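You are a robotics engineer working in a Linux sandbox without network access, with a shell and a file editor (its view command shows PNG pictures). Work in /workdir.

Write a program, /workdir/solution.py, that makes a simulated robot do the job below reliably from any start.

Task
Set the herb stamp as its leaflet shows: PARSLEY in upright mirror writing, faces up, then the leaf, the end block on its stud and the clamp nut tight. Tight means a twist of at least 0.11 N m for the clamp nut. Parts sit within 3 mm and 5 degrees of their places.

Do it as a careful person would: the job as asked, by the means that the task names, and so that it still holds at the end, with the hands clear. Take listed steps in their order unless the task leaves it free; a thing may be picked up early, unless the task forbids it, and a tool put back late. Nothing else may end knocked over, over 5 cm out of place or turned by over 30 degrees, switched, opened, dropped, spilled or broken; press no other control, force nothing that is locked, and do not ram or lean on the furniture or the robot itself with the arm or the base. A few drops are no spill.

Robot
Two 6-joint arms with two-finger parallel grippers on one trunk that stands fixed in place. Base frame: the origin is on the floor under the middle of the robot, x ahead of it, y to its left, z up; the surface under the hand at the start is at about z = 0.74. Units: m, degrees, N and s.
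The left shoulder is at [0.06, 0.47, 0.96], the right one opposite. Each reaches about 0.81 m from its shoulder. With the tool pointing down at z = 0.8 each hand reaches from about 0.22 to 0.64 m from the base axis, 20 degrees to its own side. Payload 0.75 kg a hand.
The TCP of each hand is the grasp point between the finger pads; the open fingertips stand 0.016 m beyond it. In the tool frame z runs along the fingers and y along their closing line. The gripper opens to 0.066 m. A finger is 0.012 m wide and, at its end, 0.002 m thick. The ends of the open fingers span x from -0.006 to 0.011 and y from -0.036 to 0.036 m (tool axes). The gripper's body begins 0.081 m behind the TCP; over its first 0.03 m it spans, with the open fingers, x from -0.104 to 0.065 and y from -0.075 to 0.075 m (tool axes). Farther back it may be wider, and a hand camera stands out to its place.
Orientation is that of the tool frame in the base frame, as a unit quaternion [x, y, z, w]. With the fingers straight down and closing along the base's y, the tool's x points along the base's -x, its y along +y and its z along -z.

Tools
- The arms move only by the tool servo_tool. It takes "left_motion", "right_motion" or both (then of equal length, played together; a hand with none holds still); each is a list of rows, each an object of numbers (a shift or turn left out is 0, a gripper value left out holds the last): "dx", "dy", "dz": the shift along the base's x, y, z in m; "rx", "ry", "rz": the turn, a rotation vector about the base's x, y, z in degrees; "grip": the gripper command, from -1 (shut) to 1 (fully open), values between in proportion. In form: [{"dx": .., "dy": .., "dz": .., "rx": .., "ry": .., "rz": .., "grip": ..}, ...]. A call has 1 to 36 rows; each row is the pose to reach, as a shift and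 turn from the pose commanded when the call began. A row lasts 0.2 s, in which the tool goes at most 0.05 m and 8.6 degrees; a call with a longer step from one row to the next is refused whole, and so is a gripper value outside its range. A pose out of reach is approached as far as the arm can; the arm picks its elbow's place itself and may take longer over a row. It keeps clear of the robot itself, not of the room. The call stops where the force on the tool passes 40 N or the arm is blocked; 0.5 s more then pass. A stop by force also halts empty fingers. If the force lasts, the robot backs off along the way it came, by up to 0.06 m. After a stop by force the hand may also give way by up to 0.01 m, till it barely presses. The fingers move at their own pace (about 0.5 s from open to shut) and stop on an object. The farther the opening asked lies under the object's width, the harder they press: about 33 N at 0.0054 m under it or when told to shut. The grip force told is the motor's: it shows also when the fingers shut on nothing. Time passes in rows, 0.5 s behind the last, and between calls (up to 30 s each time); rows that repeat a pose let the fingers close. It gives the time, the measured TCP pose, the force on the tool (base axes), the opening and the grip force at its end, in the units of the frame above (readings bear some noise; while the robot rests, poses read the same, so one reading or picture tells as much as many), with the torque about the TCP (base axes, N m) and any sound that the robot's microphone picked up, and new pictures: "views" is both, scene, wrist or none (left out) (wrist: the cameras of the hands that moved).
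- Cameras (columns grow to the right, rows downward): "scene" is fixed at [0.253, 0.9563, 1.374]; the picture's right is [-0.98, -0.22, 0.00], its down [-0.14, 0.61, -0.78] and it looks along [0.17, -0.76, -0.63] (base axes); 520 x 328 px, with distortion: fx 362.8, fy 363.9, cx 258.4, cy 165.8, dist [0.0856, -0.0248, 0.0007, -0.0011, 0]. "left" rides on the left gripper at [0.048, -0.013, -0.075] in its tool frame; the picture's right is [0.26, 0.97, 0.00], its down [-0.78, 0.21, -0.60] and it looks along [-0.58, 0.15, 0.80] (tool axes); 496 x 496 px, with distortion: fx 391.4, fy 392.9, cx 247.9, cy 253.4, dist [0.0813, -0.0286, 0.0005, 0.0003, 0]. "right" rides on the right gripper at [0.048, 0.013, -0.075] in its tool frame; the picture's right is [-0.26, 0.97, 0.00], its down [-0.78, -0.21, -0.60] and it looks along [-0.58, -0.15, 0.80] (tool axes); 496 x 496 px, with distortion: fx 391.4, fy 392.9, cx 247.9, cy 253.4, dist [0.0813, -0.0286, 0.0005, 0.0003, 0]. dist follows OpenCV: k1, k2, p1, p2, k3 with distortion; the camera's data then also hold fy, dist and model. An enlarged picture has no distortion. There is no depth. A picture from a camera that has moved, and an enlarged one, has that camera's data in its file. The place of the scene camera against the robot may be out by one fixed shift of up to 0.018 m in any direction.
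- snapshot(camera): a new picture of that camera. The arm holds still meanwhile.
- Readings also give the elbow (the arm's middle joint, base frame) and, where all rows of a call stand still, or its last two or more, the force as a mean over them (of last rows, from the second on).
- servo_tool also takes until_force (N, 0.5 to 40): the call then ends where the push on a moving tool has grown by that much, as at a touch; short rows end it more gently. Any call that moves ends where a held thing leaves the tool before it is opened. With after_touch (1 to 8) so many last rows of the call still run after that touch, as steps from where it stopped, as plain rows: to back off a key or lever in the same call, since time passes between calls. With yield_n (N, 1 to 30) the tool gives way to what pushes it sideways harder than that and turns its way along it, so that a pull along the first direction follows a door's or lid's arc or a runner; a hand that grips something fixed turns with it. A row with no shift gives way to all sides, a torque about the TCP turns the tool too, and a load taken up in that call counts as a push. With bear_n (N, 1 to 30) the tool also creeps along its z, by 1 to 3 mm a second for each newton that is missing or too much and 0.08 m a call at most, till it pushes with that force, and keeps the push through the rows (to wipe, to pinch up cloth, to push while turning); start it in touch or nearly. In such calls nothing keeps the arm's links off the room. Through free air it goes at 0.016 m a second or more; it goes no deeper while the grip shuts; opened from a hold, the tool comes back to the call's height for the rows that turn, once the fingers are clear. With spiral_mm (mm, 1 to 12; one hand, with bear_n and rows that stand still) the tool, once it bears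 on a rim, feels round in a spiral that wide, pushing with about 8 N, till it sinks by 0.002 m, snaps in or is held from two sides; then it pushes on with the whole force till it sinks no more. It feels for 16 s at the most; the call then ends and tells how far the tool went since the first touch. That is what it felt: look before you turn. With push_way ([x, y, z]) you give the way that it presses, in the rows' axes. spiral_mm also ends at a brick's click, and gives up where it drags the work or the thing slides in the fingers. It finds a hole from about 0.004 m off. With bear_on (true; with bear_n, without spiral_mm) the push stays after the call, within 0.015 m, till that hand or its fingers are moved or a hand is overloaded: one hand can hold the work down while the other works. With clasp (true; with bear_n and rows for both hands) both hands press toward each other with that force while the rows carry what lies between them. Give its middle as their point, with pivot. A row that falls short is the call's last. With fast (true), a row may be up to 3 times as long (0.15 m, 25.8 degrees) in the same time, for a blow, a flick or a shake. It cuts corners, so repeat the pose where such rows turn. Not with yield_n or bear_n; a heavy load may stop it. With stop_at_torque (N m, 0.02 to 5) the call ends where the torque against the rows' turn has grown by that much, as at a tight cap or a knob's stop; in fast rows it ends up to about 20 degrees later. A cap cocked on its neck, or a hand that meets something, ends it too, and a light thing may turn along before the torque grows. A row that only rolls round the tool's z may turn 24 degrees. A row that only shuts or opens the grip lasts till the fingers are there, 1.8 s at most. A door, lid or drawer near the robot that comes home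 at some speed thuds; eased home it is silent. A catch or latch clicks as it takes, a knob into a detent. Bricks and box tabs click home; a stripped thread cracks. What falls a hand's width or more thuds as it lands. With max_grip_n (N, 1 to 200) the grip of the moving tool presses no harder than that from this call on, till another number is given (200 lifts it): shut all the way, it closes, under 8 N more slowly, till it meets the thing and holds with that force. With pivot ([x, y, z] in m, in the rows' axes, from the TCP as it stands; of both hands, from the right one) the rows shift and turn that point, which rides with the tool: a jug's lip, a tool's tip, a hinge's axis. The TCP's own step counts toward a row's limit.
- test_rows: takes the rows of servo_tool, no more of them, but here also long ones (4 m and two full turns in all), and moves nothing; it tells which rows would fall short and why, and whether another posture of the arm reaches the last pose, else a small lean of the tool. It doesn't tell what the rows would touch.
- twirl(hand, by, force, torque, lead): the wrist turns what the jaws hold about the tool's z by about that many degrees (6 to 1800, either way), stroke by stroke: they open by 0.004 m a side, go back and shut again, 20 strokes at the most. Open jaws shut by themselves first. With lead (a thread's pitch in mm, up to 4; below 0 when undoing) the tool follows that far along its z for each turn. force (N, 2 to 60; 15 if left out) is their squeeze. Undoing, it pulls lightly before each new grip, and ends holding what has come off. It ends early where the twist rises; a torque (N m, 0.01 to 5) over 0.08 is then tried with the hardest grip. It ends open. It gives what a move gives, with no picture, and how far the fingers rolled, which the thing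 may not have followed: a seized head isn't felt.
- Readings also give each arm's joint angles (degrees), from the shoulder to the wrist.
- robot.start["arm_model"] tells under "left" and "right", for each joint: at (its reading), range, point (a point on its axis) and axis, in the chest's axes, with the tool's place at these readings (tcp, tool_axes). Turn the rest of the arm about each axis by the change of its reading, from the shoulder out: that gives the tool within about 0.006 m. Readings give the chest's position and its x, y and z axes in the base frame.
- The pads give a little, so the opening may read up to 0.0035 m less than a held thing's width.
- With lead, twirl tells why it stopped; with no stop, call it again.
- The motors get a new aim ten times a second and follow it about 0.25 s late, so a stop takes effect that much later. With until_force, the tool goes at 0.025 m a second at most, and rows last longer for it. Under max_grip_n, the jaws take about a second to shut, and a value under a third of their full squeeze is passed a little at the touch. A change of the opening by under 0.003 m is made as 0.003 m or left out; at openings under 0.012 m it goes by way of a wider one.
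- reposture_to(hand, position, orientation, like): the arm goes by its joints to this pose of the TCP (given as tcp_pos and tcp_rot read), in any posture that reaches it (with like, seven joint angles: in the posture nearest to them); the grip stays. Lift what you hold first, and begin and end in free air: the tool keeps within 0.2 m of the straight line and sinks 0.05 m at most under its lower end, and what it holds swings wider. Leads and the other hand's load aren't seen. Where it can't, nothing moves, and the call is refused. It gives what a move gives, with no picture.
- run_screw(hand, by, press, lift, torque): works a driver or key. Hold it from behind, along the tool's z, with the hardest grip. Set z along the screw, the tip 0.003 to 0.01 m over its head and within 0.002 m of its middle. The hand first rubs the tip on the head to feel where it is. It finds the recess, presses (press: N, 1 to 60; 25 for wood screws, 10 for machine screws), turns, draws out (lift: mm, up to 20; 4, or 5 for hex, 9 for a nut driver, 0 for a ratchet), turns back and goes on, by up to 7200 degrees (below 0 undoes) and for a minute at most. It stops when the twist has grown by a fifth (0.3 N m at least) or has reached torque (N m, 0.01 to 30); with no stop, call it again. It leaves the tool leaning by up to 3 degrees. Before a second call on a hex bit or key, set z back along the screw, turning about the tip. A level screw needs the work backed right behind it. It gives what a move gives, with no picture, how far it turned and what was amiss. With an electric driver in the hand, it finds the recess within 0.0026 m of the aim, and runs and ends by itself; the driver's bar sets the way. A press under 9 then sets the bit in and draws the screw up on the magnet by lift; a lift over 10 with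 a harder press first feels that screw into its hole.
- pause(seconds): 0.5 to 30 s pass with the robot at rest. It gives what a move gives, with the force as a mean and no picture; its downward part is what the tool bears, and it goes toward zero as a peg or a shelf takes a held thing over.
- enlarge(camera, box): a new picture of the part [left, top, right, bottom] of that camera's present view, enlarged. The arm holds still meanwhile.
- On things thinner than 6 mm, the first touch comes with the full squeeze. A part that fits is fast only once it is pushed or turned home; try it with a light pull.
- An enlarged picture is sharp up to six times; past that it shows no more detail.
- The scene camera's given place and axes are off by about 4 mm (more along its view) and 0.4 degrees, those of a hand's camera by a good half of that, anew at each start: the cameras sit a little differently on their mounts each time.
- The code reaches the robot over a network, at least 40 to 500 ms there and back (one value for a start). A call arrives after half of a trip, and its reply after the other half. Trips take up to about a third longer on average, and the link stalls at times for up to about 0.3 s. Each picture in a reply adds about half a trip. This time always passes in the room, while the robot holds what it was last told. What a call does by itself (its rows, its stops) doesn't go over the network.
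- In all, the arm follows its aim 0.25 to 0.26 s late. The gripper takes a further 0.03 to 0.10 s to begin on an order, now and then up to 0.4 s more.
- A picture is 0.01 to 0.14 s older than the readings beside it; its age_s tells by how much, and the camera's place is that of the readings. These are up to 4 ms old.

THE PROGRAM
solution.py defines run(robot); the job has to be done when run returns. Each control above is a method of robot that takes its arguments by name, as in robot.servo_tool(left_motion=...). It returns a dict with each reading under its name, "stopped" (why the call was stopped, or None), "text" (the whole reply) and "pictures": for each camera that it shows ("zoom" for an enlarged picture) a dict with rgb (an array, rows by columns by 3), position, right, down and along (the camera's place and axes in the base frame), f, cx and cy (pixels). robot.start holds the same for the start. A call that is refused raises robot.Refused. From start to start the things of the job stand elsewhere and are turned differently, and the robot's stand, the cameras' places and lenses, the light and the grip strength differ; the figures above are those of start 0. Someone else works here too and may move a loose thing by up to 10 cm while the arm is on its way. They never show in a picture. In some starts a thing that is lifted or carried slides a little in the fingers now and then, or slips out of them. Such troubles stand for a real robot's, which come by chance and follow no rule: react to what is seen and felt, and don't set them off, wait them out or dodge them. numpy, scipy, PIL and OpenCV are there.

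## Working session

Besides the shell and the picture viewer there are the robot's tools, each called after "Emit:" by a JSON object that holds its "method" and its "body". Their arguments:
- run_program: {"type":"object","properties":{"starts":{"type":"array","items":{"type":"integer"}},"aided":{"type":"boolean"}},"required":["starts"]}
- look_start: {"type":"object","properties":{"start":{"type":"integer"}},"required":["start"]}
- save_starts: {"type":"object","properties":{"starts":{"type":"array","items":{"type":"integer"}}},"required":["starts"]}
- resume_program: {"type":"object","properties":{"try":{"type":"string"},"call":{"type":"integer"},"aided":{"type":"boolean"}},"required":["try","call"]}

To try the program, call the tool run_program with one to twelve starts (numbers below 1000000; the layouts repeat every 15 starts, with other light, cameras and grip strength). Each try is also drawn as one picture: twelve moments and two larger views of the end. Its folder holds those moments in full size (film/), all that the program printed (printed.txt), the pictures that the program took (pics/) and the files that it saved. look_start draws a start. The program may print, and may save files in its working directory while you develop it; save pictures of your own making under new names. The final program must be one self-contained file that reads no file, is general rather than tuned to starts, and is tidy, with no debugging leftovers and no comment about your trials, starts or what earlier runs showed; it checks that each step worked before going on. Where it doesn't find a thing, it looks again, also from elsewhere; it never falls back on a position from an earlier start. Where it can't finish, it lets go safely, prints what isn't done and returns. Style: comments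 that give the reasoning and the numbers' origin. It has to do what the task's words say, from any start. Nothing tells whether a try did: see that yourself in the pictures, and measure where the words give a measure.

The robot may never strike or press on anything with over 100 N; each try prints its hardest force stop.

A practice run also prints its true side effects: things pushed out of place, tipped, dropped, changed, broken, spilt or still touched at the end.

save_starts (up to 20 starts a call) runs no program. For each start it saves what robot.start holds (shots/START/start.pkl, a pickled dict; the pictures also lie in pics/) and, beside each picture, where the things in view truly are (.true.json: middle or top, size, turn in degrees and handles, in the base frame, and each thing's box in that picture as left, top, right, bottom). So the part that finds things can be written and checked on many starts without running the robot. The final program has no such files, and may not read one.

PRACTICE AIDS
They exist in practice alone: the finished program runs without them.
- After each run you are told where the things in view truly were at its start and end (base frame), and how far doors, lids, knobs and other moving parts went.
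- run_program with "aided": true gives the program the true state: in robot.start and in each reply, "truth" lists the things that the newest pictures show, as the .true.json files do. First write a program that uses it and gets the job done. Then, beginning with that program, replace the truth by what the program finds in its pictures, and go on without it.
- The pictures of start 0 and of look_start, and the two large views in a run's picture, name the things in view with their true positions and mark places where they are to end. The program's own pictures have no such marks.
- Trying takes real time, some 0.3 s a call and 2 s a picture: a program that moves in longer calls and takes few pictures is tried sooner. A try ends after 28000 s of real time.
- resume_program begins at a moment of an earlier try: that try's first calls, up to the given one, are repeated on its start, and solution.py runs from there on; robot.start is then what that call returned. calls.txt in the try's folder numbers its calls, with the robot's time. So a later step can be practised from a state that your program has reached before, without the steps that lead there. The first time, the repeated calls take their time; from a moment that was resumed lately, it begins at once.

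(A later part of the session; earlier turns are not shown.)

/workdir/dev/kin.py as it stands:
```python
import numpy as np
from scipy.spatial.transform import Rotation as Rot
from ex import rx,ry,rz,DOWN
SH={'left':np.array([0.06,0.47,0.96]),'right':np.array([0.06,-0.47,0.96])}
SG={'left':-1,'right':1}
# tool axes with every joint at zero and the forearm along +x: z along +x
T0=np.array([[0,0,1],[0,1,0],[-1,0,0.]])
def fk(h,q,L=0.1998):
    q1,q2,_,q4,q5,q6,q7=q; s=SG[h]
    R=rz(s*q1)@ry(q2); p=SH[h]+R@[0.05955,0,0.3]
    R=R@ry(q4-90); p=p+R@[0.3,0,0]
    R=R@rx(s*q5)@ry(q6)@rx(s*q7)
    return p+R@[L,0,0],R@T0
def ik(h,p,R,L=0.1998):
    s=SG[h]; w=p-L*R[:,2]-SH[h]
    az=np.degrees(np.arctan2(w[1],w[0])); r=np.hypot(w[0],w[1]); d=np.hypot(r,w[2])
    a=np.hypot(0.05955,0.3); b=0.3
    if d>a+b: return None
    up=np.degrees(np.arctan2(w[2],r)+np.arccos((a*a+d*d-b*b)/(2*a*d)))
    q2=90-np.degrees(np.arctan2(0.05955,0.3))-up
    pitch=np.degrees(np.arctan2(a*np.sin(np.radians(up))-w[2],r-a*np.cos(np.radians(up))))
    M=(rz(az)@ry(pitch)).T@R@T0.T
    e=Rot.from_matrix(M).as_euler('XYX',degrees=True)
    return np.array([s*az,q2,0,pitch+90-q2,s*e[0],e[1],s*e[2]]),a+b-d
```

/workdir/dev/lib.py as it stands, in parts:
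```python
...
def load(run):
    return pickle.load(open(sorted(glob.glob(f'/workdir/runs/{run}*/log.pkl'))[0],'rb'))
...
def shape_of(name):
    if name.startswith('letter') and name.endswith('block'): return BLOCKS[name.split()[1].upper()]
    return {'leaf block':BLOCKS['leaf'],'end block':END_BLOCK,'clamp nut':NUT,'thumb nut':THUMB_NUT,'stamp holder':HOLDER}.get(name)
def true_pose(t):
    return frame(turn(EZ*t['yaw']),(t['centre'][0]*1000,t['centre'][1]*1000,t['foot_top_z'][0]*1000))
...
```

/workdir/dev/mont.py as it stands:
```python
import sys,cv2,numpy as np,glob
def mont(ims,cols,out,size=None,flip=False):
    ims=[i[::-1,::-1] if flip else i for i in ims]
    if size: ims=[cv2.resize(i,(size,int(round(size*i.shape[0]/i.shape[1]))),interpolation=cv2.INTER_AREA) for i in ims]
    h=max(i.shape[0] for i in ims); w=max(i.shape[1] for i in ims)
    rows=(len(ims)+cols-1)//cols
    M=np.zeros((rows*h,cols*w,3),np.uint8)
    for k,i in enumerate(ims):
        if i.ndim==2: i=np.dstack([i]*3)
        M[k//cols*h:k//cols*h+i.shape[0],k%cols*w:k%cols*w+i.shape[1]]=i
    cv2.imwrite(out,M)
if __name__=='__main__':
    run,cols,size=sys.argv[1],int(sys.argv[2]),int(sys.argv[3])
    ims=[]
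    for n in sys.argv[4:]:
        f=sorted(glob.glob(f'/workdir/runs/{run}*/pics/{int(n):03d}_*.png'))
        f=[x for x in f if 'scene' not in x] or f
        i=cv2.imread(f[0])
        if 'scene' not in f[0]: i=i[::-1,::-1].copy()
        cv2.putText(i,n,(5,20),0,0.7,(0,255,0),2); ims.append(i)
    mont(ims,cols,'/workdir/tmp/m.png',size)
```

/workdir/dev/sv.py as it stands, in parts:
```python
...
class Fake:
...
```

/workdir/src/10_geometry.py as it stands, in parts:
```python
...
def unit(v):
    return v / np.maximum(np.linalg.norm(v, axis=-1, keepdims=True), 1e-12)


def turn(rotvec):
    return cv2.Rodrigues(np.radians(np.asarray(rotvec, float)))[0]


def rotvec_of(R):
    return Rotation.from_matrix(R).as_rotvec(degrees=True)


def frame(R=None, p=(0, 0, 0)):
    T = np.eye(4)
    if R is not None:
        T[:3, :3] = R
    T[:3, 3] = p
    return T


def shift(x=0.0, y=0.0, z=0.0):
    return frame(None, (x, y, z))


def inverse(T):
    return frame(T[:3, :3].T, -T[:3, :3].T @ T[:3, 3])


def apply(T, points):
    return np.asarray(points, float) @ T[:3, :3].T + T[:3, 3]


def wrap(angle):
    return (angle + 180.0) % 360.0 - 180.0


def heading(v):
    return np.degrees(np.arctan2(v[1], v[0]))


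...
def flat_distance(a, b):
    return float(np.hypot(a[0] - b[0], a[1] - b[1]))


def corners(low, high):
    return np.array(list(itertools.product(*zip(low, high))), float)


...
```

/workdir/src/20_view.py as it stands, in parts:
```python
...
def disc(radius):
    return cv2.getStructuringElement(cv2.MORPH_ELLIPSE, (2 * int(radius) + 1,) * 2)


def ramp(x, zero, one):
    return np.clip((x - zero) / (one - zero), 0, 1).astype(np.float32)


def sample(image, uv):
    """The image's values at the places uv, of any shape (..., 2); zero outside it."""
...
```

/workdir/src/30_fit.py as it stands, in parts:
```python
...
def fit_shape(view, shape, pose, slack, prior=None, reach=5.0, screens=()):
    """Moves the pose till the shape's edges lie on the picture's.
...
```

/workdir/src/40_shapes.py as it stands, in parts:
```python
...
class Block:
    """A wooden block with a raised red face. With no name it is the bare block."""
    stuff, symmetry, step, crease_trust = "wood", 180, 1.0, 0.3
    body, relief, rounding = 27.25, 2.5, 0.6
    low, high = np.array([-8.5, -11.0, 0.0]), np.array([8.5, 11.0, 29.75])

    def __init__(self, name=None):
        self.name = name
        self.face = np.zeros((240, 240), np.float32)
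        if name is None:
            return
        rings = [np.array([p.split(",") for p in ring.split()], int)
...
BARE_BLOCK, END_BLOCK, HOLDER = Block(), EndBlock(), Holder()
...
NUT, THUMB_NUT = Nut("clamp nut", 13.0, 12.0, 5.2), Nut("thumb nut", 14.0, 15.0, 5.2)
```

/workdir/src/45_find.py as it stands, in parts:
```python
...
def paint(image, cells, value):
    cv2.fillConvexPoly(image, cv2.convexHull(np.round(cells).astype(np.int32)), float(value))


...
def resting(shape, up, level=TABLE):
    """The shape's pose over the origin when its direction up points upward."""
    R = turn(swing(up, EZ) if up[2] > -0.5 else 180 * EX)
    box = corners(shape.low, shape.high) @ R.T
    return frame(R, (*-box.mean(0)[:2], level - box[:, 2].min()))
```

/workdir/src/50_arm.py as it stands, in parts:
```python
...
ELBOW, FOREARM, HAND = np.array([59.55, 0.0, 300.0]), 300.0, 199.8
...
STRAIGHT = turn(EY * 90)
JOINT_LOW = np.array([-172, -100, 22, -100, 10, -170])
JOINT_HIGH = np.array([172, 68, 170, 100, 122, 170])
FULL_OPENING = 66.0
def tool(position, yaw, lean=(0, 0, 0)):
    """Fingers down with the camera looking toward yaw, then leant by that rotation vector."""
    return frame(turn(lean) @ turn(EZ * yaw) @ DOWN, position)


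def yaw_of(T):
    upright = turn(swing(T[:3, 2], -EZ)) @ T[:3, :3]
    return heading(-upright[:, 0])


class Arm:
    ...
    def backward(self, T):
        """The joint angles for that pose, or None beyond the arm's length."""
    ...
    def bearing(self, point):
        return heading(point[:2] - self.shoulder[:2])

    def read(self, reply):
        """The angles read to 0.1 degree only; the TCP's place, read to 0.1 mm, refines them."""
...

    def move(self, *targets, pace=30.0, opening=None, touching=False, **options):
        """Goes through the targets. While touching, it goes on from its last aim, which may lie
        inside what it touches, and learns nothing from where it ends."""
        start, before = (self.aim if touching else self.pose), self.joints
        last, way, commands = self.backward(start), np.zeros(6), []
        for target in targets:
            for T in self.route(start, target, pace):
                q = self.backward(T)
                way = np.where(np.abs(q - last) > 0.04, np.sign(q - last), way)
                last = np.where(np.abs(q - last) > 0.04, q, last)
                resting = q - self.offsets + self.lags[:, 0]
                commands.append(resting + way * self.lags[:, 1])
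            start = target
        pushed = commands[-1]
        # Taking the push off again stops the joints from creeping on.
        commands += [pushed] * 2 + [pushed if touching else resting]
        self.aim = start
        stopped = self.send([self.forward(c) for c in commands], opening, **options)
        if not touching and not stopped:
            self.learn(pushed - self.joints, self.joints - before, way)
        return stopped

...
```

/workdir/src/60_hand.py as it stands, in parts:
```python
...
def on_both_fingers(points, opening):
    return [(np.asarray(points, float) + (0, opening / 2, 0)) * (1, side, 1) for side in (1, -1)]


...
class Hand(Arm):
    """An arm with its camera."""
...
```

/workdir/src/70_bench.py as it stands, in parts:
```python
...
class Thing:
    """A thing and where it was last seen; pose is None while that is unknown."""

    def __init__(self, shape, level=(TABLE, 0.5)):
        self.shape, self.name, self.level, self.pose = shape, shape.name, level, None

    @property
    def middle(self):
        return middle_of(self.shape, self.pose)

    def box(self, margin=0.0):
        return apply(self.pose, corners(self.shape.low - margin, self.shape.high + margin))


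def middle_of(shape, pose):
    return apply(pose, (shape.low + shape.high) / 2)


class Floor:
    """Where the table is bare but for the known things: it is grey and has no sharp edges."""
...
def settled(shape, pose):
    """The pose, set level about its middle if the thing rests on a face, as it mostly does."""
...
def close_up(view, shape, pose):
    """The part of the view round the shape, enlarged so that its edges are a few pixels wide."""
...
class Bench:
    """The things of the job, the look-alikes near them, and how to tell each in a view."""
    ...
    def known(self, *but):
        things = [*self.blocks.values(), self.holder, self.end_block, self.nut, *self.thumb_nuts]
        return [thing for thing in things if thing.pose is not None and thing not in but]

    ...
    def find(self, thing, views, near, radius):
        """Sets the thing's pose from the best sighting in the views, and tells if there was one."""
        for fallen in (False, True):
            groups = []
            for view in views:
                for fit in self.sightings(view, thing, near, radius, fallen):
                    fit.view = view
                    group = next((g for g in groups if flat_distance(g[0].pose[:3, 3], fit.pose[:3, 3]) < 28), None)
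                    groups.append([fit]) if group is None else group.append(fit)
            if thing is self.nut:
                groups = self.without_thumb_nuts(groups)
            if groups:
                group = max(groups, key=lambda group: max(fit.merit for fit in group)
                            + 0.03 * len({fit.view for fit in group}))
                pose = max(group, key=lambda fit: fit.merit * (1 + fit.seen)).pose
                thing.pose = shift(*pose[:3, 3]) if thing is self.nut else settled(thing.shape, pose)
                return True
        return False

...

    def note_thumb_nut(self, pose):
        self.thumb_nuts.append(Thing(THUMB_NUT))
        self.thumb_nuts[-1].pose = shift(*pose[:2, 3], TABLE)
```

```bash
cd /workdir && python - <<'EOF'
s=open('src/70_bench.py').read()
i=s.index("            if thing is self.nut:\n                groups"); j=s.index("    def note_thumb_nut")
s=s[:i]+'''            groups = [(self.weigh(thing, group), group) for group in groups]
            weight, group = max(groups, key=lambda pair: pair[0], default=(0, None))
            if weight > self.good_merit:
                thing.seen_at(max(group, key=lambda fit: fit.merit * (1 + fit.seen)))
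                return True
        return False

    def weigh(self, thing, group):
        weight = max(fit.merit for fit in group) + 0.03 * (len({fit.view for fit in group}) - 1)
        if thing is self.nut:
            # The thumb nuts are wider and taller, so they seem 3 to 9 % nearer than they are.
            weight -= 0.2 * ramp(np.median([fit.raised for fit in group]), 0.02, 0.08)
        return weight

    def follow(self, view, thing, radius):
        """Brings the pose of a thing up to date that is expected where it was."""
        if not isinstance(thing.model, Block) or thing.model is BARE_BLOCK:
            fit = fit_shape(close_up(view, thing.model, thing.pose), thing.model, thing.pose,
                            (4, 4, 3, 1, 1, 4), reach=8.0)
            if fit.support > 0.75 and fit.seen > 0.4:
                thing.seen_at(fit)
                return True
        return self.find(thing, [view], thing.middle, radius)

'''+s[j:]
s=s.replace('''        self.shape, self.name, self.level, self.pose = shape, shape.name, level, None
''','''        self.shape, self.name, self.level, self.pose = shape, shape.name, level, None
        # A fallen block's glyph can't be read, so it is followed as a bare block.
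        self.model = shape

    def seen_at(self, fit):
        self.model = fit.shape
        self.pose = shift(*fit.pose[:3, 3]) if isinstance(fit.shape, Nut) else settled(fit.shape, fit.pose)

    @property
    def upright(self):
        return self.pose[2, 2] > 0.9 or (self.shape is END_BLOCK and self.pose[2, 2] < -0.9)
''')
s=s.replace('''    @property
    def upright(self):
        return self.pose[2, 2] > 0.9 or (self.shape is END_BLOCK and self.pose[2, 2] < -0.9)
''','''    @property
    def upright(self):
        return self.pose[2, 2] > 0.9
''')
open('src/70_bench.py','w').write(s)
EOF
cat > src/80_plan.py <<'EOF'


# ---------------------------------------------------------------------------------------------
# Planning: how to take a thing, and where to bring it. Costs are rough, in millimetres of way.
# ---------------------------------------------------------------------------------------------

# With the fingers straight down, an arm works well between these distances from its shoulder.
NEAR, FAR = 280.0, 560.0
# Nearer than this, the gripper's body would come close to the robot's stand.
FRONT = 265.0
# The underside of a carried thing clears the blocks on the board and in the holder (38 mm).
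CARRY = TABLE + 52
# The point between the pads that goes over a thing's middle. It lies toward the pads' far edge,
# so that they don't stand out beyond a block, on the side where its neighbour will be.
PAD = np.array([0.5, 0.0, 10.0])
# The gripper's underside, from the task and the scene camera: rail, camera and motor housing.
BODY = np.array([*itertools.product((-30, 30), (-75, -40, 0, 40, 75), (-81,)),
                 *itertools.product((45, 65), (-25, 0, 25), (-76,)),
                 *itertools.product((-60, -86, -112), (-25, 0, 25), (-88,))], float)
FINGER = np.array([tip + length * back for length in (0, 8, 16, 28, 45, 70)
                   for tip, back in ((TIP_FAR, BACK_FAR * (1, 4, 1)), (TIP_OUTER, BACK_NEAR))])


def leaning(position, yaw, lean):
    """The tool leant about its closing line; above 0 the fingers point where the camera looks."""
    return tool(position, yaw, turn(EZ * yaw) @ (0, -lean, 0))


def backed(T, distance):
    return T @ shift(z=-distance)


def beyond_reach(hand, xy, margin=0.0):
    """How far the points lie outside the ring in which the hand works well."""
    out = np.linalg.norm(xy - hand.shoulder[:2], axis=-1)
    return (np.maximum(out - FAR + margin, 0) + np.maximum(NEAR + margin - out, 0)
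            + np.maximum(FRONT + margin - xy[..., 0], 0))


def awkwardness(hand, xy, yaw, margin=0.0):
    """How far a holder that lies so is from where the hand can fill it."""
    along = np.stack([np.cos(np.radians(yaw)), np.sin(np.radians(yaw))], -1)
    total = 0
    for x in (HOLDER.stud_x, 0, HOLDER.channel_x1):
        out = xy + x * along - hand.shoulder[:2]
        roll = np.abs(wrap(yaw - np.degrees(np.arctan2(out[..., 1], out[..., 0]))))
        total = np.maximum(total, beyond_reach(hand, xy + x * along, margin)
                           + 3 * np.maximum(roll - JOINT_HIGH[5] + 12 + margin / 2, 0))
    return total


class Grasp:
    """A way to take a thing. The closing line is level, and skew to the faces by some degrees,
    by which the thing turns as the fingers shut."""

    def __init__(self, hand, thing, yaw, skew, lean, width, along=0.0):
        self.hand, self.lean, self.width, self.along = hand, lean, width, along
        self.opening = min(width + 18 + 0.3 * abs(skew), FULL_OPENING)
        heights = thing.box()[:, 2]
        # A tall thing is taken by its upper 18 mm, a low one as deep as the table allows.
        depth = heights.min() + max(min(np.ptp(heights), thing.shape.grip_top) - 18, 2.5)
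        poses = []
        for T in (leaning((0, 0, 0), yaw + skew, lean), leaning((0, 0, 0), yaw, lean)):
            T[:2, 3] = (thing.middle + along * thing.pose[:3, 0] - apply(T, PAD))[:2]
            T[2, 3] = depth - apply(T, [TIP_FAR, TIP_NEAR])[:, 2].min()
            poses.append(T)
        self.approach, self.hold = inverse(thing.pose) @ poses[0], inverse(poses[1]) @ thing.pose
        self.cost = 1.5 * abs(lean) + 2.0 * abs(skew)

    def pose(self, thing):
        return thing.pose @ self.approach


class Planner:
    def __init__(self, bench, hands):
        self.bench, self.hands = bench, hands

    def obstacles(self, *but):
        return cv2.dilate(self.bench.floor.heights(self.bench.known(*but)), disc(1))

    def strain(self, hand, poses, opening, heights):
        """The cost of tight joints and of a gripper close to things; infinite if impossible."""
        spare = min(hand.spare(T) for T in poses)
        if spare < 1.5:
            return np.inf
        outline = np.vstack([BODY, *on_both_fingers(FINGER, opening)])
        points = np.vstack([apply(T, outline) for T in poses])
        if min(apply(T, BODY)[:, 2].min() for T in poses) < TABLE + 8:
            return np.inf
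        built = sample(heights, Floor.grid.cells(points))
        overlap = (built > 0) * np.maximum(built + 3 + TABLE - points[:, 2], 0)
        return 8 * max(12 - spare, 0) + 15 * overlap.max() + 0.3 * overlap.sum()

    def grasps(self, thing, hands, faces, leans, alongs=(0.0,)):
        """The possible grasps, cheapest first. faces are pairs of the camera's yaw and the width."""
        heights, found = self.obstacles(thing), []
        skews = (0,) if thing.shape is NUT else (0, -9, 9) if thing.shape is HOLDER else (0, -9, 9, -18, 18)
        for hand, (yaw, width), skew, lean, along in itertools.product(hands, faces, skews, leans, alongs):
            if flat_distance(hand.shoulder, thing.middle) > 780 + abs(along):
                continue
            grasp = Grasp(hand, thing, yaw, skew, lean, width, along)
            T = grasp.pose(thing)
            grasp.cost += self.strain(hand, [T, backed(T, 20), backed(T, 55), shift(z=52) @ T],
                                      grasp.opening, heights)
            found.append(grasp)
        return sorted((grasp for grasp in found if grasp.cost < np.inf), key=lambda grasp: grasp.cost)

    @staticmethod
    def faces(thing, axes):
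        """The yaws at which the fingers close along one of these axes of the thing."""
        if thing.shape is NUT:
            return [(yaw, 2 * NUT.radius) for yaw in range(0, 360, 15)]
        size = thing.shape.high - thing.shape.low
        return [(heading(thing.pose[:3, k]) + side, size[k]) for k in axes for side in (-90, 90)
                if abs(thing.pose[2, k]) < 0.5]

    def setting_grasp(self, thing, hand):
        """The grasp in which a part can be set: straight down, the camera toward the P's end."""
        if not thing.upright:
            return None
        faces = self.faces(thing, [1])[:None if thing.shape is NUT else 1]
        return next(iter(self.grasps(thing, [hand], faces, [0])), None)

    def spots(self, thing, setter, keep_off):
        """Places on the table where the thing may be put down for the setter, and their costs."""
        cells = Floor.grid.xy[::8, ::8].reshape(-1, 2)
        room = self.bench.floor.room(self.bench.known(thing))[::8, ::8].ravel()
        for point in keep_off:
            room = np.minimum(room, np.linalg.norm(cells - point, axis=1) - HOLDER.half_width)
        room = room - np.linalg.norm((thing.shape.high - thing.shape.low)[:2]) / 2
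        # The table is known to be there only between the things that lie on it.
        span = [other.middle[1] for other in self.bench.known()]
        good = (room > 10) & (cells[:, 0] > FRONT) & (cells[:, 1] > min(span) - 60) & (cells[:, 1] < max(span) - 20)
        cost = (6 * beyond_reach(setter, cells, 15) + 4 * np.maximum(35 - room, 0)
                + 0.3 * np.linalg.norm(cells - thing.middle[:2], axis=1))
        return cells[good], cost[good]

    @staticmethod
    def rightings(thing, grasp):
        """Turns about the closing line that stand the thing up, and their costs. The last few
        degrees can be left out: a block tips over only from 31 degrees on."""
        if thing.upright:
            return [(0, 0)]
        up = grasp.hold[:3, 2]
        level = turn(EY * -grasp.lean) @ up
        if abs(level[2]) > 0.7:
            needed = (-90, 90)
        else:
            needed = (heading((-level[2], -level[0])),)
        return [(angle - np.sign(angle) * short, 4 * short) for angle in needed for short in (0, 6, 12)]

    def ferrying(self, thing, setter, keep_off=()):
        """The best grasp, and the thing's pose at the end, to bring it upright to the setter."""
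        cells, costs = self.spots(thing, setter, keep_off)
        heights, best = self.obstacles(thing), (np.inf, None, None)
        leans = range(-50, 51, 5)
        ways = [(grasp.cost + extra + 30 * (grasp.hand is not setter), grasp, grasp.lean + angle)
                for grasp in self.grasps(thing, self.hands, self.faces(thing, (0, 1)), leans)
                for angle, extra in self.rightings(thing, grasp) if abs(grasp.lean + angle) <= 50]
        for base, grasp, lean in sorted(ways, key=lambda way: way[0])[:16]:
            hand = grasp.hand
            start = shift(z=52) @ grasp.pose(thing)
            within = np.linalg.norm(cells - hand.shoulder[:2], axis=1) < 590 + HAND * np.sin(np.radians(abs(lean)))
            for k in np.flatnonzero(within)[np.argsort(costs[within])[:50]]:
                for yaw in range(0, 360, 20):
                    cost = base + costs[k] + 0.1 * abs(wrap(yaw - yaw_of(start)))
                    if cost >= best[0]:
                        continue
                    T = leaning((0, 0, 0), yaw, lean)
                    T = standing_at(thing.shape, T @ grasp.hold, cells[k]) @ inverse(grasp.hold)
                    cost += self.strain(hand, [T, backed(T, 55), shift(z=52) @ T], grasp.opening, heights)
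                    if cost < best[0] and hand.passable(start, shift(z=52) @ T):
                        best = (cost, grasp, T)
        return best

    def dragging(self, setter):
        """The best grasp and path to bring the holder toward where the setter can fill it, and
        the parts that lie in the way."""
        holder = self.bench.holder
        xy, yaw = holder.pose[:2, 3], heading(holder.pose[:3, 0])
        steps = np.arange(-320, 321, 16.0)
        moves = np.array(list(itertools.product(steps, steps, range(-60, 61, 12))))
        cost = (np.linalg.norm(moves * (1, 1, 1.5), axis=1)
                + 10 * awkwardness(setter, xy + moves[:, :2], yaw + moves[:, 2], 15))
        moves, cost = moves[np.argsort(cost)[:4000]], np.sort(cost)[:4000]
        # Points along the holder's middle line, for each move and each stage of it.
        stages = np.r_[xy, yaw] + moves[:, None] * np.linspace(0, 1, 13)[:, None]
        along = np.stack([np.cos(np.radians(stages[..., 2])), np.sin(np.radians(stages[..., 2]))], -1)
        swept = stages[:, :, None, :2] + np.linspace(-90, 90, 10)[:, None] * along[:, :, None]
        loose = [part for part in self.bench.parts if part.pose is not None and not part.in_place]
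        room = self.bench.floor.room(self.bench.known(holder, *self.bench.parts))
        lack = np.maximum(HOLDER.half_width + 8 - sample(room, Floor.grid.cells(swept)), 0)
        cost = cost + 60 * (lack.max((1, 2)) - lack[0, 0].max()) + 10 * lack[:, -1].max(1)
        blocking = []
        for part in loose:
            gaps = np.linalg.norm(swept[..., None, :] - np.vstack([part.box()[::2, :2], part.middle[:2]]), axis=-1).min((2, 3))
            blocking.append(gaps.min(1) < np.minimum(HOLDER.half_width + 10, gaps[:, 0] - 1))
            cost = cost + 160 * blocking[-1]
        grasps = self.grasps(holder, self.hands, self.faces(holder, [1]), range(-20, 51, 10), (-55, -25, 0, 30, 60, 88))
        heights, best = self.obstacles(holder, *self.bench.parts), (np.inf, None, None, None)
        for k in np.argsort(cost)[:1500]:
            path = [frame(turn(EZ * stage[2]), (*stage[:2], holder.pose[2, 3])) for stage in stages[k]]
            sideways = abs(unit(moves[k, :2]) @ holder.pose[:2, 1]) + abs(moves[k, 2]) / 60
            for grasp in grasps[:40]:
                # Taken far from its middle and pulled sideways, the holder prises the fingers open.
                total = cost[k] + grasp.cost + (0.2 + 1.5 * sideways) * abs(grasp.along)
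                if total < best[0] and grasp.hand.spare(path[-1] @ inverse(grasp.hold)) > 1.5:
                    tools = [pose @ inverse(grasp.hold) for pose in path[::3]]
                    total += self.strain(grasp.hand, tools + [backed(tools[-1], 55)], grasp.width, heights)
                    if total < best[0] and grasp.hand.passable(*tools):
                        best = (total, grasp, path, [part for part, blocks in zip(loose, blocking) if blocks[k]])
        return best


def standing_at(shape, pose, xy, level=TABLE):
    """The pose, shifted so that the shape's middle is over xy and its lowest corner at that level."""
    low = apply(pose, corners(shape.low, shape.high))[:, 2].min()
    return shift(*(xy - middle_of(shape, pose)[:2]), level - low) @ pose
EOF
python - <<'EOF'
s=open('/workdir/src/40_shapes.py').read()
s=s.replace("    body, relief, rounding = 27.25, 2.5, 0.6","    body, relief, rounding, grip_top = 27.25, 2.5, 0.6, 29.75")
open('/workdir/src/40_shapes.py','w').write(s)
s=open('/workdir/src/80_plan.py').read()
s=s.replace("max(min(np.ptp(heights), thing.shape.grip_top) - 18, 2.5)","max(np.ptp(heights) - 18, 2.5)")
open('/workdir/src/80_plan.py','w').write(s)
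s=open('/workdir/src/40_shapes.py').read()
s=s.replace("    body, relief, rounding, grip_top = 27.25, 2.5, 0.6, 29.75","    body, relief, rounding = 27.25, 2.5, 0.6")
open('/workdir/src/40_shapes.py','w').write(s)
s=open('/workdir/src/70_bench.py').read()
s=s.replace("        self.model = shape\n\n","        self.model, self.in_place = shape, False\n\n",1)
open('/workdir/src/70_bench.py','w').write(s)
s=open('/workdir/src/50_arm.py').read()
s=s.replace('''    def move(self, *targets''','''    def passable(self, *poses):
        """Whether the route through the poses stays within reach and needs no wrist flip."""
        if min(self.spare(T) for T in poses) < -4:
            return False
        route = [poses[0]] + [T for a, b in zip(poses, poses[1:]) for T in self.route(a, b, 40)]
        if min(self.spare(T) for T in route[1:]) < min(0.5, self.spare(poses[0])):
            return False
        return np.abs(np.diff([self.backward(T) for T in route], axis=0)).max() < 35

    def move(self, *targets''')
open('/workdir/src/50_arm.py','w').write(s)
EOF
cat > dev/pl1.py <<'EOF'
from sv5 import *
import json
def truth_bench(k):
    """bench from the truth of layout k"""
    T={}
    for f in glob.glob(f'/workdir/shots/{k}/pics/*.true.json')+glob.glob(f'/workdir/shots/{k}/*.true.json'):
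        j=json.load(open(f)); 
        for t in (j if isinstance(j,list) else j.get('things',j.get('truth'))): T[t['name']]=t
    B=Bench(); F=Floor.__new__(Floor); F.bare=np.ones(F.grid.xy.shape[:2],np.uint8); B.floor=F; all_={t.name:t for t in [*B.blocks.values(),B.holder,B.end_block,B.nut]}
    for name,t in T.items():
        s=shape_of(name); c=np.array(t['centre'])*1000
        if s is not None and s.name in all_:
            th=all_[s.name]; th.pose=true_pose(t)
            if t['tilt']>45: th.pose=frame(turn(EZ*t['yaw']),(c[0],c[1],0))@resting(s,EX if c[2]<750 else EY)
        else:
            h=np.array(t['size'])*500+5; m=np.zeros(F.bare.shape,np.float32); paint(m,F.grid.cells(corners(-h,h)@turn(EZ*t['yaw']).T+c),1); F.bare[m>0]=0
    return B
def picture(B,extra=()):
    G=Floor.grid; im=np.dstack([np.clip(255-B.floor.heights(B.known())*5,0,255).astype(np.uint8)]*3).copy()
    for y in(470,-470): cv2.circle(im,tuple(G.cells((60,y)).astype(int).tolist()),int(FAR*G.scale),(255,200,0),1)
    for a,b,c in extra: cv2.line(im,tuple(G.cells(a).astype(int).tolist()),tuple(G.cells(b).astype(int).tolist()),c,2)
    return np.rot90(im)[:,::-1][:,40:600].copy()
if __name__=='__main__':
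  ims=[]; start=pickle.load(open('/workdir/shots/0/start.pkl','rb')); H=[Hand(Fake(start),s) for s in('left','right')]
  for k in map(int,sys.argv[1:]):
    B=truth_bench(k); P=Planner(B,H); t0=time.time(); o=[]; ex=[]
    for h in H:
        aw=awkwardness(h,B.holder.pose[:2,3],heading(B.holder.pose[:3,0])); r=P.dragging(h) if aw>0 else (0,None,None,[])
        n=sum(beyond_reach(h,p.middle[:2])>25 for p in B.parts if p.pose is not None); o.append((r[0]+100*n,h,r,n))
    _,h,r,n=min(o,key=lambda x:x[0]); txt='%d %s costs %s ferries %d'%(k,h.side,[round(x[0]) if x[0]<1e9 else None for x in o],n)
    if r[1] is not None:
        txt+=' drag by %s lean %d along %d way %s awk %.0f'%(r[1].hand.side,r[1].lean,r[1].along,[p.name for p in r[3]],awkwardness(h,r[2][-1][:2,3],heading(r[2][-1][:3,0])))
        ex+=[(apply(p,(-103,0,0)),apply(p,(103,0,0)),(0,0,255) if i==3 else (150,150,255)) for i,p in enumerate(r[2][3::3])]
    txt+=' t %.0f'%(time.time()-t0); t0=time.time(); old=B.holder.pose
    if r[1] is not None: B.holder.pose=r[2][-1]
    for p in B.parts:
        if p.pose is None: txt+=' (%s?)'%p.name; continue
        g=P.setting_grasp(p,h)
        if g is None or g.cost>150:
            c,g,T=P.ferrying(p,h)
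            if g is None: txt+=' %s:NONE'%p.name; continue
            e=middle_of(p.shape,T@g.hold); txt+=' %s:%s%d/%d%s'%(p.name[:4],g.hand.side[0],g.lean,c,'!' if beyond_reach(h,e[:2])>20 else '')+('' if p.upright else '(up %.2f)'%(T@g.hold)[2,2]); ex.append((p.middle,e,(0,160,0)))
    B.holder.pose=old; print(txt,'t %.0f'%(time.time()-t0)); ims.append(picture(B,ex))
  mont(ims,3,f'/workdir/tmp/m{sys.argv[1]}.png')
EOF
cd dev; export OMP_NUM_THREADS=1 OPENBLAS_NUM_THREADS=1; (python pl1.py 0 1 2 3 4 5 6 7 8 & python pl1.py 9 10 11 12 13 14; wait)
```

```text
9 right costs [1028, 800] ferries 8 t 2 P:l45/268 A:l45/300 R:r-15/66 S:l5/180 L:r20/84 E:NONE Y:l35/237 end :r-25/77 t 9
10 right costs [1077, 1014] ferries 9 drag by right lean -10 along 0 way [] awk 0 t 3 P:l10/115 A:l5/90 R:l30/205 S:l35/237 L:l50/246(up 1.00) E:l40/176 leaf:l0/191 end :l0/121 clam:l0/73 t 11
11 left costs [664, 1404] ferries 5 drag by left lean 20 along 0 way [] awk 0 t 3 A:NONE R:l45/220 Y:l30/109 end :l20/71 clam:r40/237 t 4
12 right costs [1655, 1094] ferries 8 drag by right lean 20 along 88 way [] awk 0 t 3 P:l0/85 A:r-10/41 R:l0/184 S:r25/75 L:l25/147 E:l30/201 Y:l35/173 clam:l0/123 t 12
13 left costs [833, 1071] ferries 6 drag by right lean 10 along 0 way [] awk 0 t 3 P:l45/177 A:NONE R:l15/68 S:l30/95 E:l50/259 end :l25/102 t 6
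14 left costs [600, 1180] ferries 6 t 2 P:l25/86 A:l20/120 L:l40/124 Y:l30/99 end :l15/40 clam:r0/70 t 7
0 left costs [300, 1239] ferries 3 t 2 P:l25/99 S:l15/69 clam:l35/102 t 5
1 left costs [823, 1120] ferries 6 drag by left lean 30 along 0 way [] awk 0 t 4 L:r5/120 E:l20/106 Y:l15/109 end :l25/98 clam:r0/182 t 7
2 right costs [988, 751] ferries 7 drag by right lean 0 along 0 way [] awk 0 t 4 P:l0/127 A:r20/64 R:l40/273 S:l0/164 L:l45/289 E:l0/111 leaf:r25/78 t 8
3 left costs [736, 1065] ferries 5 drag by right lean 0 along 0 way [] awk 4 t 3 P:l40/111 A:l45/166 R:l40/173 S:l20/66 E:l45/240 t 5
4 right costs [991, 849] ferries 8 drag by right lean 0 along 0 way [] awk 0 t 3 P:l0/73 A:l0/106 R:NONE S:r40/123 L:r25/78 E:r30/84 Y:l0/127 leaf:r45/164 t 9
5 left costs [822, 1255] ferries 3 drag by right lean 30 along 88 way ['leaf'] awk 0 t 3 A:l35/148 L:l-35/174(up 0.99) clam:r0/93 t 5
6 left costs [684, 1040] ferries 4 drag by right lean -10 along 0 way ['R'] awk 0 t 3 E:l25/111 end :r40/205 clam:l35/123 t 4
7 right costs [2146, 337] ferries 3 drag by right lean 0 along 0 way [] awk 0 t 3 P:r20/72 S:NONE leaf:l30/186 t 2
8 left costs [268, 1072] ferries 2 drag by left lean 0 along 0 way [] awk 0 t 3 leaf:l40/190 end :r15/165 t 2
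```

```bash
cd /workdir/dev && cat > pl2.py <<'EOF'
from pl1 import *
start=pickle.load(open('/workdir/shots/0/start.pkl','rb')); H=[Hand(Fake(start),s) for s in('left','right')]
for k,name,s in((9,'E',1),(11,'A',0),(13,'A',0),(4,'R',1),(7,'S',1)):
    B=truth_bench(k); P=Planner(B,H); p=B.blocks[name]
    G=P.grasps(p,H,P.faces(p,(0,1)),range(-50,51,5))
    print(k,name,np.round(p.middle),[round(flat_distance(h.shoulder,p.middle)) for h in H],'yaw rel',[round(wrap(heading(p.pose[:3,0])-h.bearing(p.middle))) for h in H],len(G),[(g.hand.side[0],g.lean,round(g.cost)) for g in G[:8]])
EOF
python pl2.py
```

```text
9 E [616.   5. 755.] [725, 731] yaw rel [-48, -128] 0 []
11 A [768. 329. 755.] [722, 1068] yaw rel [-144, 157] 0 []
13 A [784. 367. 755.] [731, 1107] yaw rel [107, 50] 0 []
4 R [741. 210. 755.] [729, 962] yaw rel [-166, 128] 0 []
7 S [471. 164. 751.] [513, 756] yaw rel [107, 13] 95 [('l', 0, 0), ('l', -5, 8), ('l', 5, 8), ('l', -10, 15), ('l', 10, 15), ('l', 0, 18), ('l', 0, 18), ('l', 0, 18)]
```

```bash
cd /workdir/dev && cat > pl3.py <<'EOF'
from pl1 import *
start=pickle.load(open('/workdir/shots/0/start.pkl','rb')); h=Hand(Fake(start),'left')
m=start['arm_model']['left']; print(m['range'],m['at'],np.round(h.joints,1))
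for lean in(0,20,30,40,45,50,55,60):
    for r in range(800,500,-2):
        T=leaning((60+r,470,770),0,lean)
        if h.spare(T)>0: print(lean,r,np.round(h.backward(T))); break
EOF
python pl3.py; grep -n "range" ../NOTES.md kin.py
```

```text
[[-175.0, 175.0], [-104.0, 70.0], [0.0, 0.0], [2.0, 178.0], [-175.0, 175.0], [-105.0, 126.0], [-175.0, 175.0]] [15.32, 7.17, 0.0, 95.69, 0.04, 78.37, 15.16] [-15.3   7.2  95.7  -0.   78.4 -15.2]
0 596 [-0. 68. 32. -0. 81. -0.]
20 662 [-0. 68. 34.  0. 58. -0.]
30 690 [-0. 68. 37.  0. 45. -0.]
40 712 [-0. 67. 41.  0. 31. -0.]
45 722 [-0. 68. 43.  0. 24. -0.]
50 728 [-0. 68. 46.  0. 16. -0.]
```

```bash
cd /workdir && cp solution.py dev/survey_solution.py && cat > solution.py <<'EOF'
import sys; sys.path.insert(0,'/workdir/dev')
from lib import *
def run(robot):
    h=Hand(robot,'left')
    h.move(leaning((560,470,900),0,10),leaning((720,470,860),0,45))
    def rows(poses): return [dict(zip(("dx","dy","dz","rx","ry","rz"),map(float,np.r_[(T[:3,3]-h.command[:3,3])/1000,rotvec_of(T[:3,:3]@h.command[:3,:3].T)]))) for T in poses]
    for lean in (45,55):
        for q2 in (66,67,68,69,69.5,70,71,72):
            T=min((leaning((r,470,790),0,lean) for r in np.arange(740,830,0.5)),key=lambda T:99 if h.backward(T) is None else abs(h.backward(T)[1]-q2))
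            r=robot.test_rows(left_motion=rows([T]))
            print(lean,np.round(h.backward(T),1),round(T[0,3]-60),r['text'][:170].replace('\n',' '))
    for x in (770,780,790,800,810):
        s=h.move(leaning((x,470,790),0,50)); print(x,s,np.round(h.backward(h.command),1),np.round(h.joints,1),np.round(h.pose[:3,3],1),h.reply['text'][:150].replace('\n',' '))
EOF
```

```text
(no output)
```

Emit:
{"method": "run_program", "body": {"starts": [7], "aided": true}}

```text
start 7: the program ran to its end; ended at 22 s after 23 calls; force stops 0; side effects: none; picture: runs/015_start7/film.png
truly, at the start (base frame, m): stamp holder middle [0.564, -0.29, 0.758], turned 82.0 degrees; letter e block middle [0.331, -0.143, 0.755], turned 56.0 degrees; letter s block middle [0.471, 0.164, 0.751], turned 70.0 degrees; letter a block middle [0.523, -0.143, 0.755], turned -93.0 degrees; letter p block middle [0.579, -0.133, 0.755], turned 1.0 degrees; leaf block middle [0.651, 0.208, 0.755], turned 134.0 degrees; letter y block middle [0.38, -0.125, 0.755], turned -43.0 degrees; letter r block middle [0.473, -0.216, 0.755], turned -145.0 degrees; letter l block middle [0.449, -0.077, 0.755], turned -6.0 degrees; end block middle [0.429, -0.374, 0.748], turned 29.0 degrees; clamp nut middle [0.436, -0.308, 0.746], turned 119.0 degrees; thumb nut middle [0.444, -0.52, 0.747], turned -90.0 degrees; thumb nut middle [0.514, -0.51, 0.747], turned -90.0 degrees; press screw middle [0.619, -0.51, 0.776], turned -90.0 degrees; screw holder middle [0.619, -0.51, 0.757], turned -90.0 degrees; letter f block middle [0.487, 0.113, 0.763], turned -90.0 degrees
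truly, at the end (base frame, m): stamp holder middle [0.564, -0.29, 0.758], turned 82.0 degrees; letter e block middle [0.331, -0.143, 0.755], turned 56.0 degrees; letter s block middle [0.471, 0.164, 0.751], turned 70.0 degrees; letter a block middle [0.523, -0.143, 0.755], turned -93.0 degrees; letter p block middle [0.579, -0.133, 0.755], turned 1.0 degrees; leaf block middle [0.651, 0.208, 0.755], turned 134.0 degrees; letter y block middle [0.38, -0.125, 0.755], turned -43.0 degrees; letter r block middle [0.473, -0.216, 0.755], turned -145.0 degrees; letter l block middle [0.449, -0.077, 0.755], turned -6.0 degrees; end block middle [0.429, -0.374, 0.748], turned 29.0 degrees; clamp nut middle [0.436, -0.308, 0.746], turned 119.0 degrees; thumb nut middle [0.444, -0.52, 0.747], turned -90.0 degrees; thumb nut middle [0.514, -0.51, 0.747], turned -90.0 degrees; press screw middle [0.619, -0.51, 0.776], turned -90.0 degrees; screw holder middle [0.619, -0.51, 0.757], turned -90.0 degrees; herb marker middle [0.659, -0.215, 0.743], turned -86.0 degrees
45 [ 0.  66.  42.8 -0.  26.2  0. ] 724 every row is in reach
45 [ 0.  67.1 40.6 -0.  27.3  0. ] 726 every row is in reach
45 [ 0.  68.  38.7 -0.  28.3  0. ] 729 every row is in reach
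45 [ 0.  69.  36.6 -0.  29.4  0. ] 732 every row is in reach
45 [ 0.  69.4 35.8 -0.  29.8  0. ] 732 every row is in reach
45 [ 0.  70.1 34.4 -0.  30.5  0. ] 734 every row is in reach
45 [ 0.  71.1 32.4 -0.  31.5  0. ] 736 every row is in reach
45 [ 0.  72.1 30.3 -0.  32.6  0. ] 738 every row is in reach
55 [ 0.  66.  48.2 -0.  10.8  0. ] 736 every row is in reach
55 [ 0.  67.1 46.  -0.  11.9  0. ] 739 every row is in reach
55 [ 0.  68.  44.1 -0.  12.9  0. ] 742 every row is in reach
55 [ 0. 69. 42. -0. 14.  0.] 745 every row is in reach
55 [ 0.  69.5 41.  -0.  14.5  0. ] 746 every row is in reach
55 [ 0.  70.  39.8 -0.  15.1  0. ] 748 every row is in reach
55 [ 0.  71.  37.9 -0.  16.1  0. ] 750 every row is in reach
55 [ 0.  72.  35.7 -0.  17.2  0. ] 753 every row is in reach
770 None [-0.4 59.9 56.1 -0.  12.2 -0.9] [-0.2 60.2 57.3 -2.4 12.7  1.8] [768.6 466.2 790.1] time_s: 15.9 left_tcp_pos: [0.7687, 0.4662, 0.7901] left_tcp_rot: [-0.001, 0.907, -0.007, 0.422] left_wrist_force: [-1.3, 0.0, 0.8] left_torque: [0.01
780 None [-0.3 62.6 50.6  0.9 14.9 -1.7] [ 0.1 62.9 51.9 -1.  15.4  0.6] [779.  469.7 788.8] time_s: 17.9 left_tcp_pos: [0.7791, 0.4697, 0.7888] left_tcp_rot: [-0.003, 0.907, -0.002, 0.422] left_wrist_force: [1.3, 0.0, -0.1] left_torque: [0.04
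790 None [-0.3 65.4 44.5  1.5 17.9 -2. ] [-0.1 65.5 46.2 -0.7 18.4  0.1] [789.  467.4 790.3] time_s: 19.6 left_tcp_pos: [0.789, 0.4674, 0.7903] left_tcp_rot: [-0.003, 0.907, -0.005, 0.422] left_wrist_force: [-4.9, -0.9, 1.4] left_torque: [0.0,
800 None [-0.2 69.  37.2  1.8 21.6 -2. ] [ 0.1 69.1 38.9  0.5 21.8 -0.4] [800.1 471.7 790.6] time_s: 21.2 left_tcp_pos: [0.8002, 0.4717, 0.7906] left_tcp_rot: [-0.002, 0.906, 0.002, 0.424] left_wrist_force: [-1.1, -0.1, 0.6] left_torque: [-0.0
810 None [-0.3 73.8 27.5  1.5 26.6 -1.8] [ 0.1 70.  37.1  1.  22.4 -0.9] [803.  472.  791.1] time_s: 22.3 left_tcp_pos: [0.8032, 0.472, 0.791] left_tcp_rot: [-0.003, 0.904, 0.003, 0.427] left_wrist_force: [-7.2, 0.2, 1.5] left_torque: [0.02, -
```

```bash
cd /workdir && python - <<'EOF'
s=open('src/50_arm.py').read()
s=s.replace("JOINT_LOW = np.array([-172, -100, 22, -100, 10, -170])","JOINT_LOW = np.array([-172, -100, 22, -110, 6, -172])").replace("JOINT_HIGH = np.array([172, 68, 170, 100, 122, 170])","JOINT_HIGH = np.array([172, 71, 170, 110, 124, 172])")
open('src/50_arm.py','w').write(s)
s=open('src/80_plan.py').read()
s=s.replace('''    def __init__(self, hand, thing, yaw, skew, lean, width, along=0.0):
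        self.hand, self.lean, self.width, self.along = hand, lean, width, along
        self.opening = min(width + 18 + 0.3 * abs(skew), FULL_OPENING)
''','''    def __init__(self, hand, thing, face, skew, lean, along, short):
        yaw, self.width = face
        self.hand, self.skew, self.lean, self.along = hand, skew, lean, along
        self.opening = min(self.width + 18 + 0.3 * abs(skew), FULL_OPENING)
''').replace("- apply(T, PAD))[:2]","- apply(T, PAD + short * EZ))[:2]").replace("self.cost = 1.5 * abs(lean) + 2.0 * abs(skew)","self.cost = 1.5 * abs(lean) + 3.0 * abs(skew) + 15 * short")
s=s.replace('''    by which the thing turns as the fingers shut."""''','''    by which the thing turns as the fingers shut. It may be shifted along the thing, or fall
    short of its middle."""''')
i=s.index("    def grasps("); j=s.index("    @staticmethod\n    def faces")
s=s[:i]+'''    def grasps(self, thing, hands, faces, skews=(0,), leans=(0,), alongs=(0,), shorts=(0,)):
        """The possible grasps, cheapest first. faces are pairs of the camera's yaw and the width."""
        heights, found = self.obstacles(thing), []
        hands = [hand for hand in hands if flat_distance(hand.shoulder, thing.middle) < 770 + max(alongs)]
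        for hand, *choices in itertools.product(hands, faces, skews, leans, alongs, shorts):
            grasp = Grasp(hand, thing, *choices)
            T = grasp.pose(thing)
            grasp.cost += self.strain(hand, [T, backed(T, 20), backed(T, 50), shift(z=52) @ T],
                                      grasp.opening, heights)
            found.append(grasp)
        return sorted((grasp for grasp in found if grasp.cost < np.inf), key=lambda grasp: grasp.cost)

'''+s[j:]
s=s.replace("faces, [0])), None)","faces)), None)")
s=s.replace('''        spare = min(hand.spare(T) for T in poses)
        if spare < 1.5:
            return np.inf
''','''        spare = hand.spare(poses[0])
        if spare < 1.5 or (spare := min(hand.spare(T) for T in poses)) < 1.5:
            return np.inf
''')
s=s.replace('''        leans = range(-50, 51, 5)
        ways = [(grasp.cost + extra + 30 * (grasp.hand is not setter), grasp, grasp.lean + angle)
                for grasp in self.grasps(thing, self.hands, self.faces(thing, (0, 1)), leans)
                for angle, extra in self.rightings(thing, grasp) if abs(grasp.lean + angle) <= 50]
        for base, grasp, lean in sorted(ways, key=lambda way: way[0])[:16]:
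''','''        faces, leans = self.faces(thing, (0, 1)), range(-45, 56, 5)
        skews = (0,) if thing.shape is NUT else (0, -9, 9, -18, 18)
        grasps = (self.grasps(thing, self.hands, faces, skews, leans)
                  or self.grasps(thing, self.hands, faces, range(-30, 31, 5), (45, 48, 51, 54, 57), shorts=(0, 3, 6)))
        ways = [(grasp.cost + extra + 30 * (grasp.hand is not setter), grasp, grasp.lean + angle)
                for grasp in grasps
                for angle, extra in self.rightings(thing, grasp) if -46 < grasp.lean + angle < 58]
        for base, grasp, lean in sorted(ways, key=lambda way: way[0])[:24]:
''')
s=s.replace('''                    T = standing_at(thing.shape, T @ grasp.hold, cells[k]) @ inverse(grasp.hold)
''','''                    end = standing_at(thing.shape, T @ grasp.hold, cells[k])
                    T, roll = end @ inverse(grasp.hold), wrap(heading(end[:3, 0]) - setter.bearing(cells[k]))
                    cost += 200 * (abs(roll) > 140 and thing.shape is not NUT)
''')
s=s.replace("self.faces(holder, [1]), range(-20, 51, 10), (-55, -25, 0, 30, 60, 88))","self.faces(holder, [1]), (0,), range(-20, 51, 10),\n                             (-55, -25, 0, 30, 60, 88))")
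open('src/80_plan.py','w').write(s)
s=open('dev/pl1.py').read()
s=s.replace("o.append((r[0]+100*n,h,r,n))","o.append((0.4*r[0]+100*n,h,r,n))")
open('dev/pl1.py','w').write(s)
EOF
cd dev; export OMP_NUM_THREADS=1 OPENBLAS_NUM_THREADS=1; (python pl1.py 0 1 2 3 4 5 6 7 8 & python pl1.py 9 10 11 12 13 14; wait); python -c "
import cv2,numpy as np
cv2.imwrite('/workdir/tmp/m.png',np.vstack([cv2.imread('/workdir/tmp/m%d.png'%k) for k in (0,9)]))"
```

```text
9 right costs [831, 800] ferries 8 t 2 P:l45/251 A:l45/293 R:r-10/58 S:l0/177 L:r15/86 E:r55/290 Y:l-30/233 end :r-20/71 t 15
10 left costs [669, 946] ferries 4 drag by right lean 10 along 0 way ['A', 'Y', 'clamp nut'] awk 0 t 4 R:l25/96 S:l25/88 L:l-35/146(up 1.00) E:l-35/118 clam:l10/234 t 10
11 left costs [562, 1157] ferries 5 drag by left lean 20 along 0 way [] awk 0 t 3 A:l50/294 R:l45/196 E:l0/12 Y:l25/103 leaf:l0/5 end :l15/63 clam:r40/211 t 13
12 right costs [993, 911] ferries 8 drag by right lean 30 along 60 way [] awk 0 t 4 P:l0/85 R:l0/184 S:r20/67 L:l20/158 E:l25/192 Y:l30/162 clam:l0/123 t 12
13 left costs [691, 1024] ferries 6 drag by right lean 10 along 0 way [] awk 0 t 3 P:l45/153 A:l50/256 S:l25/85 L:l0/6 E:l45/218 end :l20/92 t 8
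14 left costs [600, 932] ferries 6 t 1 P:l20/78 A:l15/109 L:l35/103 Y:l-25/91 clam:r0/70 t 9
0 left costs [300, 1096] ferries 3 t 2 P:l20/90 S:l10/66 clam:l30/94 t 7
1 left costs [683, 862] ferries 6 drag by left lean 20 along 0 way [] awk 0 t 4 A:l0/4 L:r5/117 E:l15/100 Y:l15/104 end :l20/88 clam:r5/140 t 14
2 right costs [755, 720] ferries 7 drag by right lean 0 along 0 way [] awk 0 t 4 P:l0/131 A:r20/58 R:l40/256 S:l-5/163 L:l45/274 E:l5/107 leaf:r20/71 t 13
3 left costs [591, 1026] ferries 5 drag by right lean 0 along 0 way [] awk 2 t 4 P:l35/91 A:l45/142 R:l40/157 S:l20/59 E:l45/216 t 10
4 left costs [812, 819] ferries 7 drag by right lean 0 along 0 way [] awk 0 t 3 R:l55/257 S:r40/150 L:r25/152 E:l15/52 leaf:r45/196 end :r10/130 clam:r5/139 t 10
5 left costs [495, 1036] ferries 3 drag by right lean 30 along 60 way ['leaf'] awk 0 t 3 A:l-30/139 L:l-35/162(up 1.00) leaf:l5/43 clam:r0/93 t 8
6 left costs [514, 1016] ferries 4 drag by right lean -10 along 0 way ['R'] awk 0 t 3 S:l5/64 E:l-20/102 end :r35/185 clam:l-30/114 t 8
7 right costs [1398, 315] ferries 3 drag by right lean 0 along 0 way [] awk 0 t 4 P:r20/67 R:r0/9 S:NONE leaf:l25/176 t 6
8 left costs [227, 1029] ferries 2 drag by left lean 0 along 0 way [] awk 0 t 3 leaf:l35/175 end :r10/157 t 3
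```

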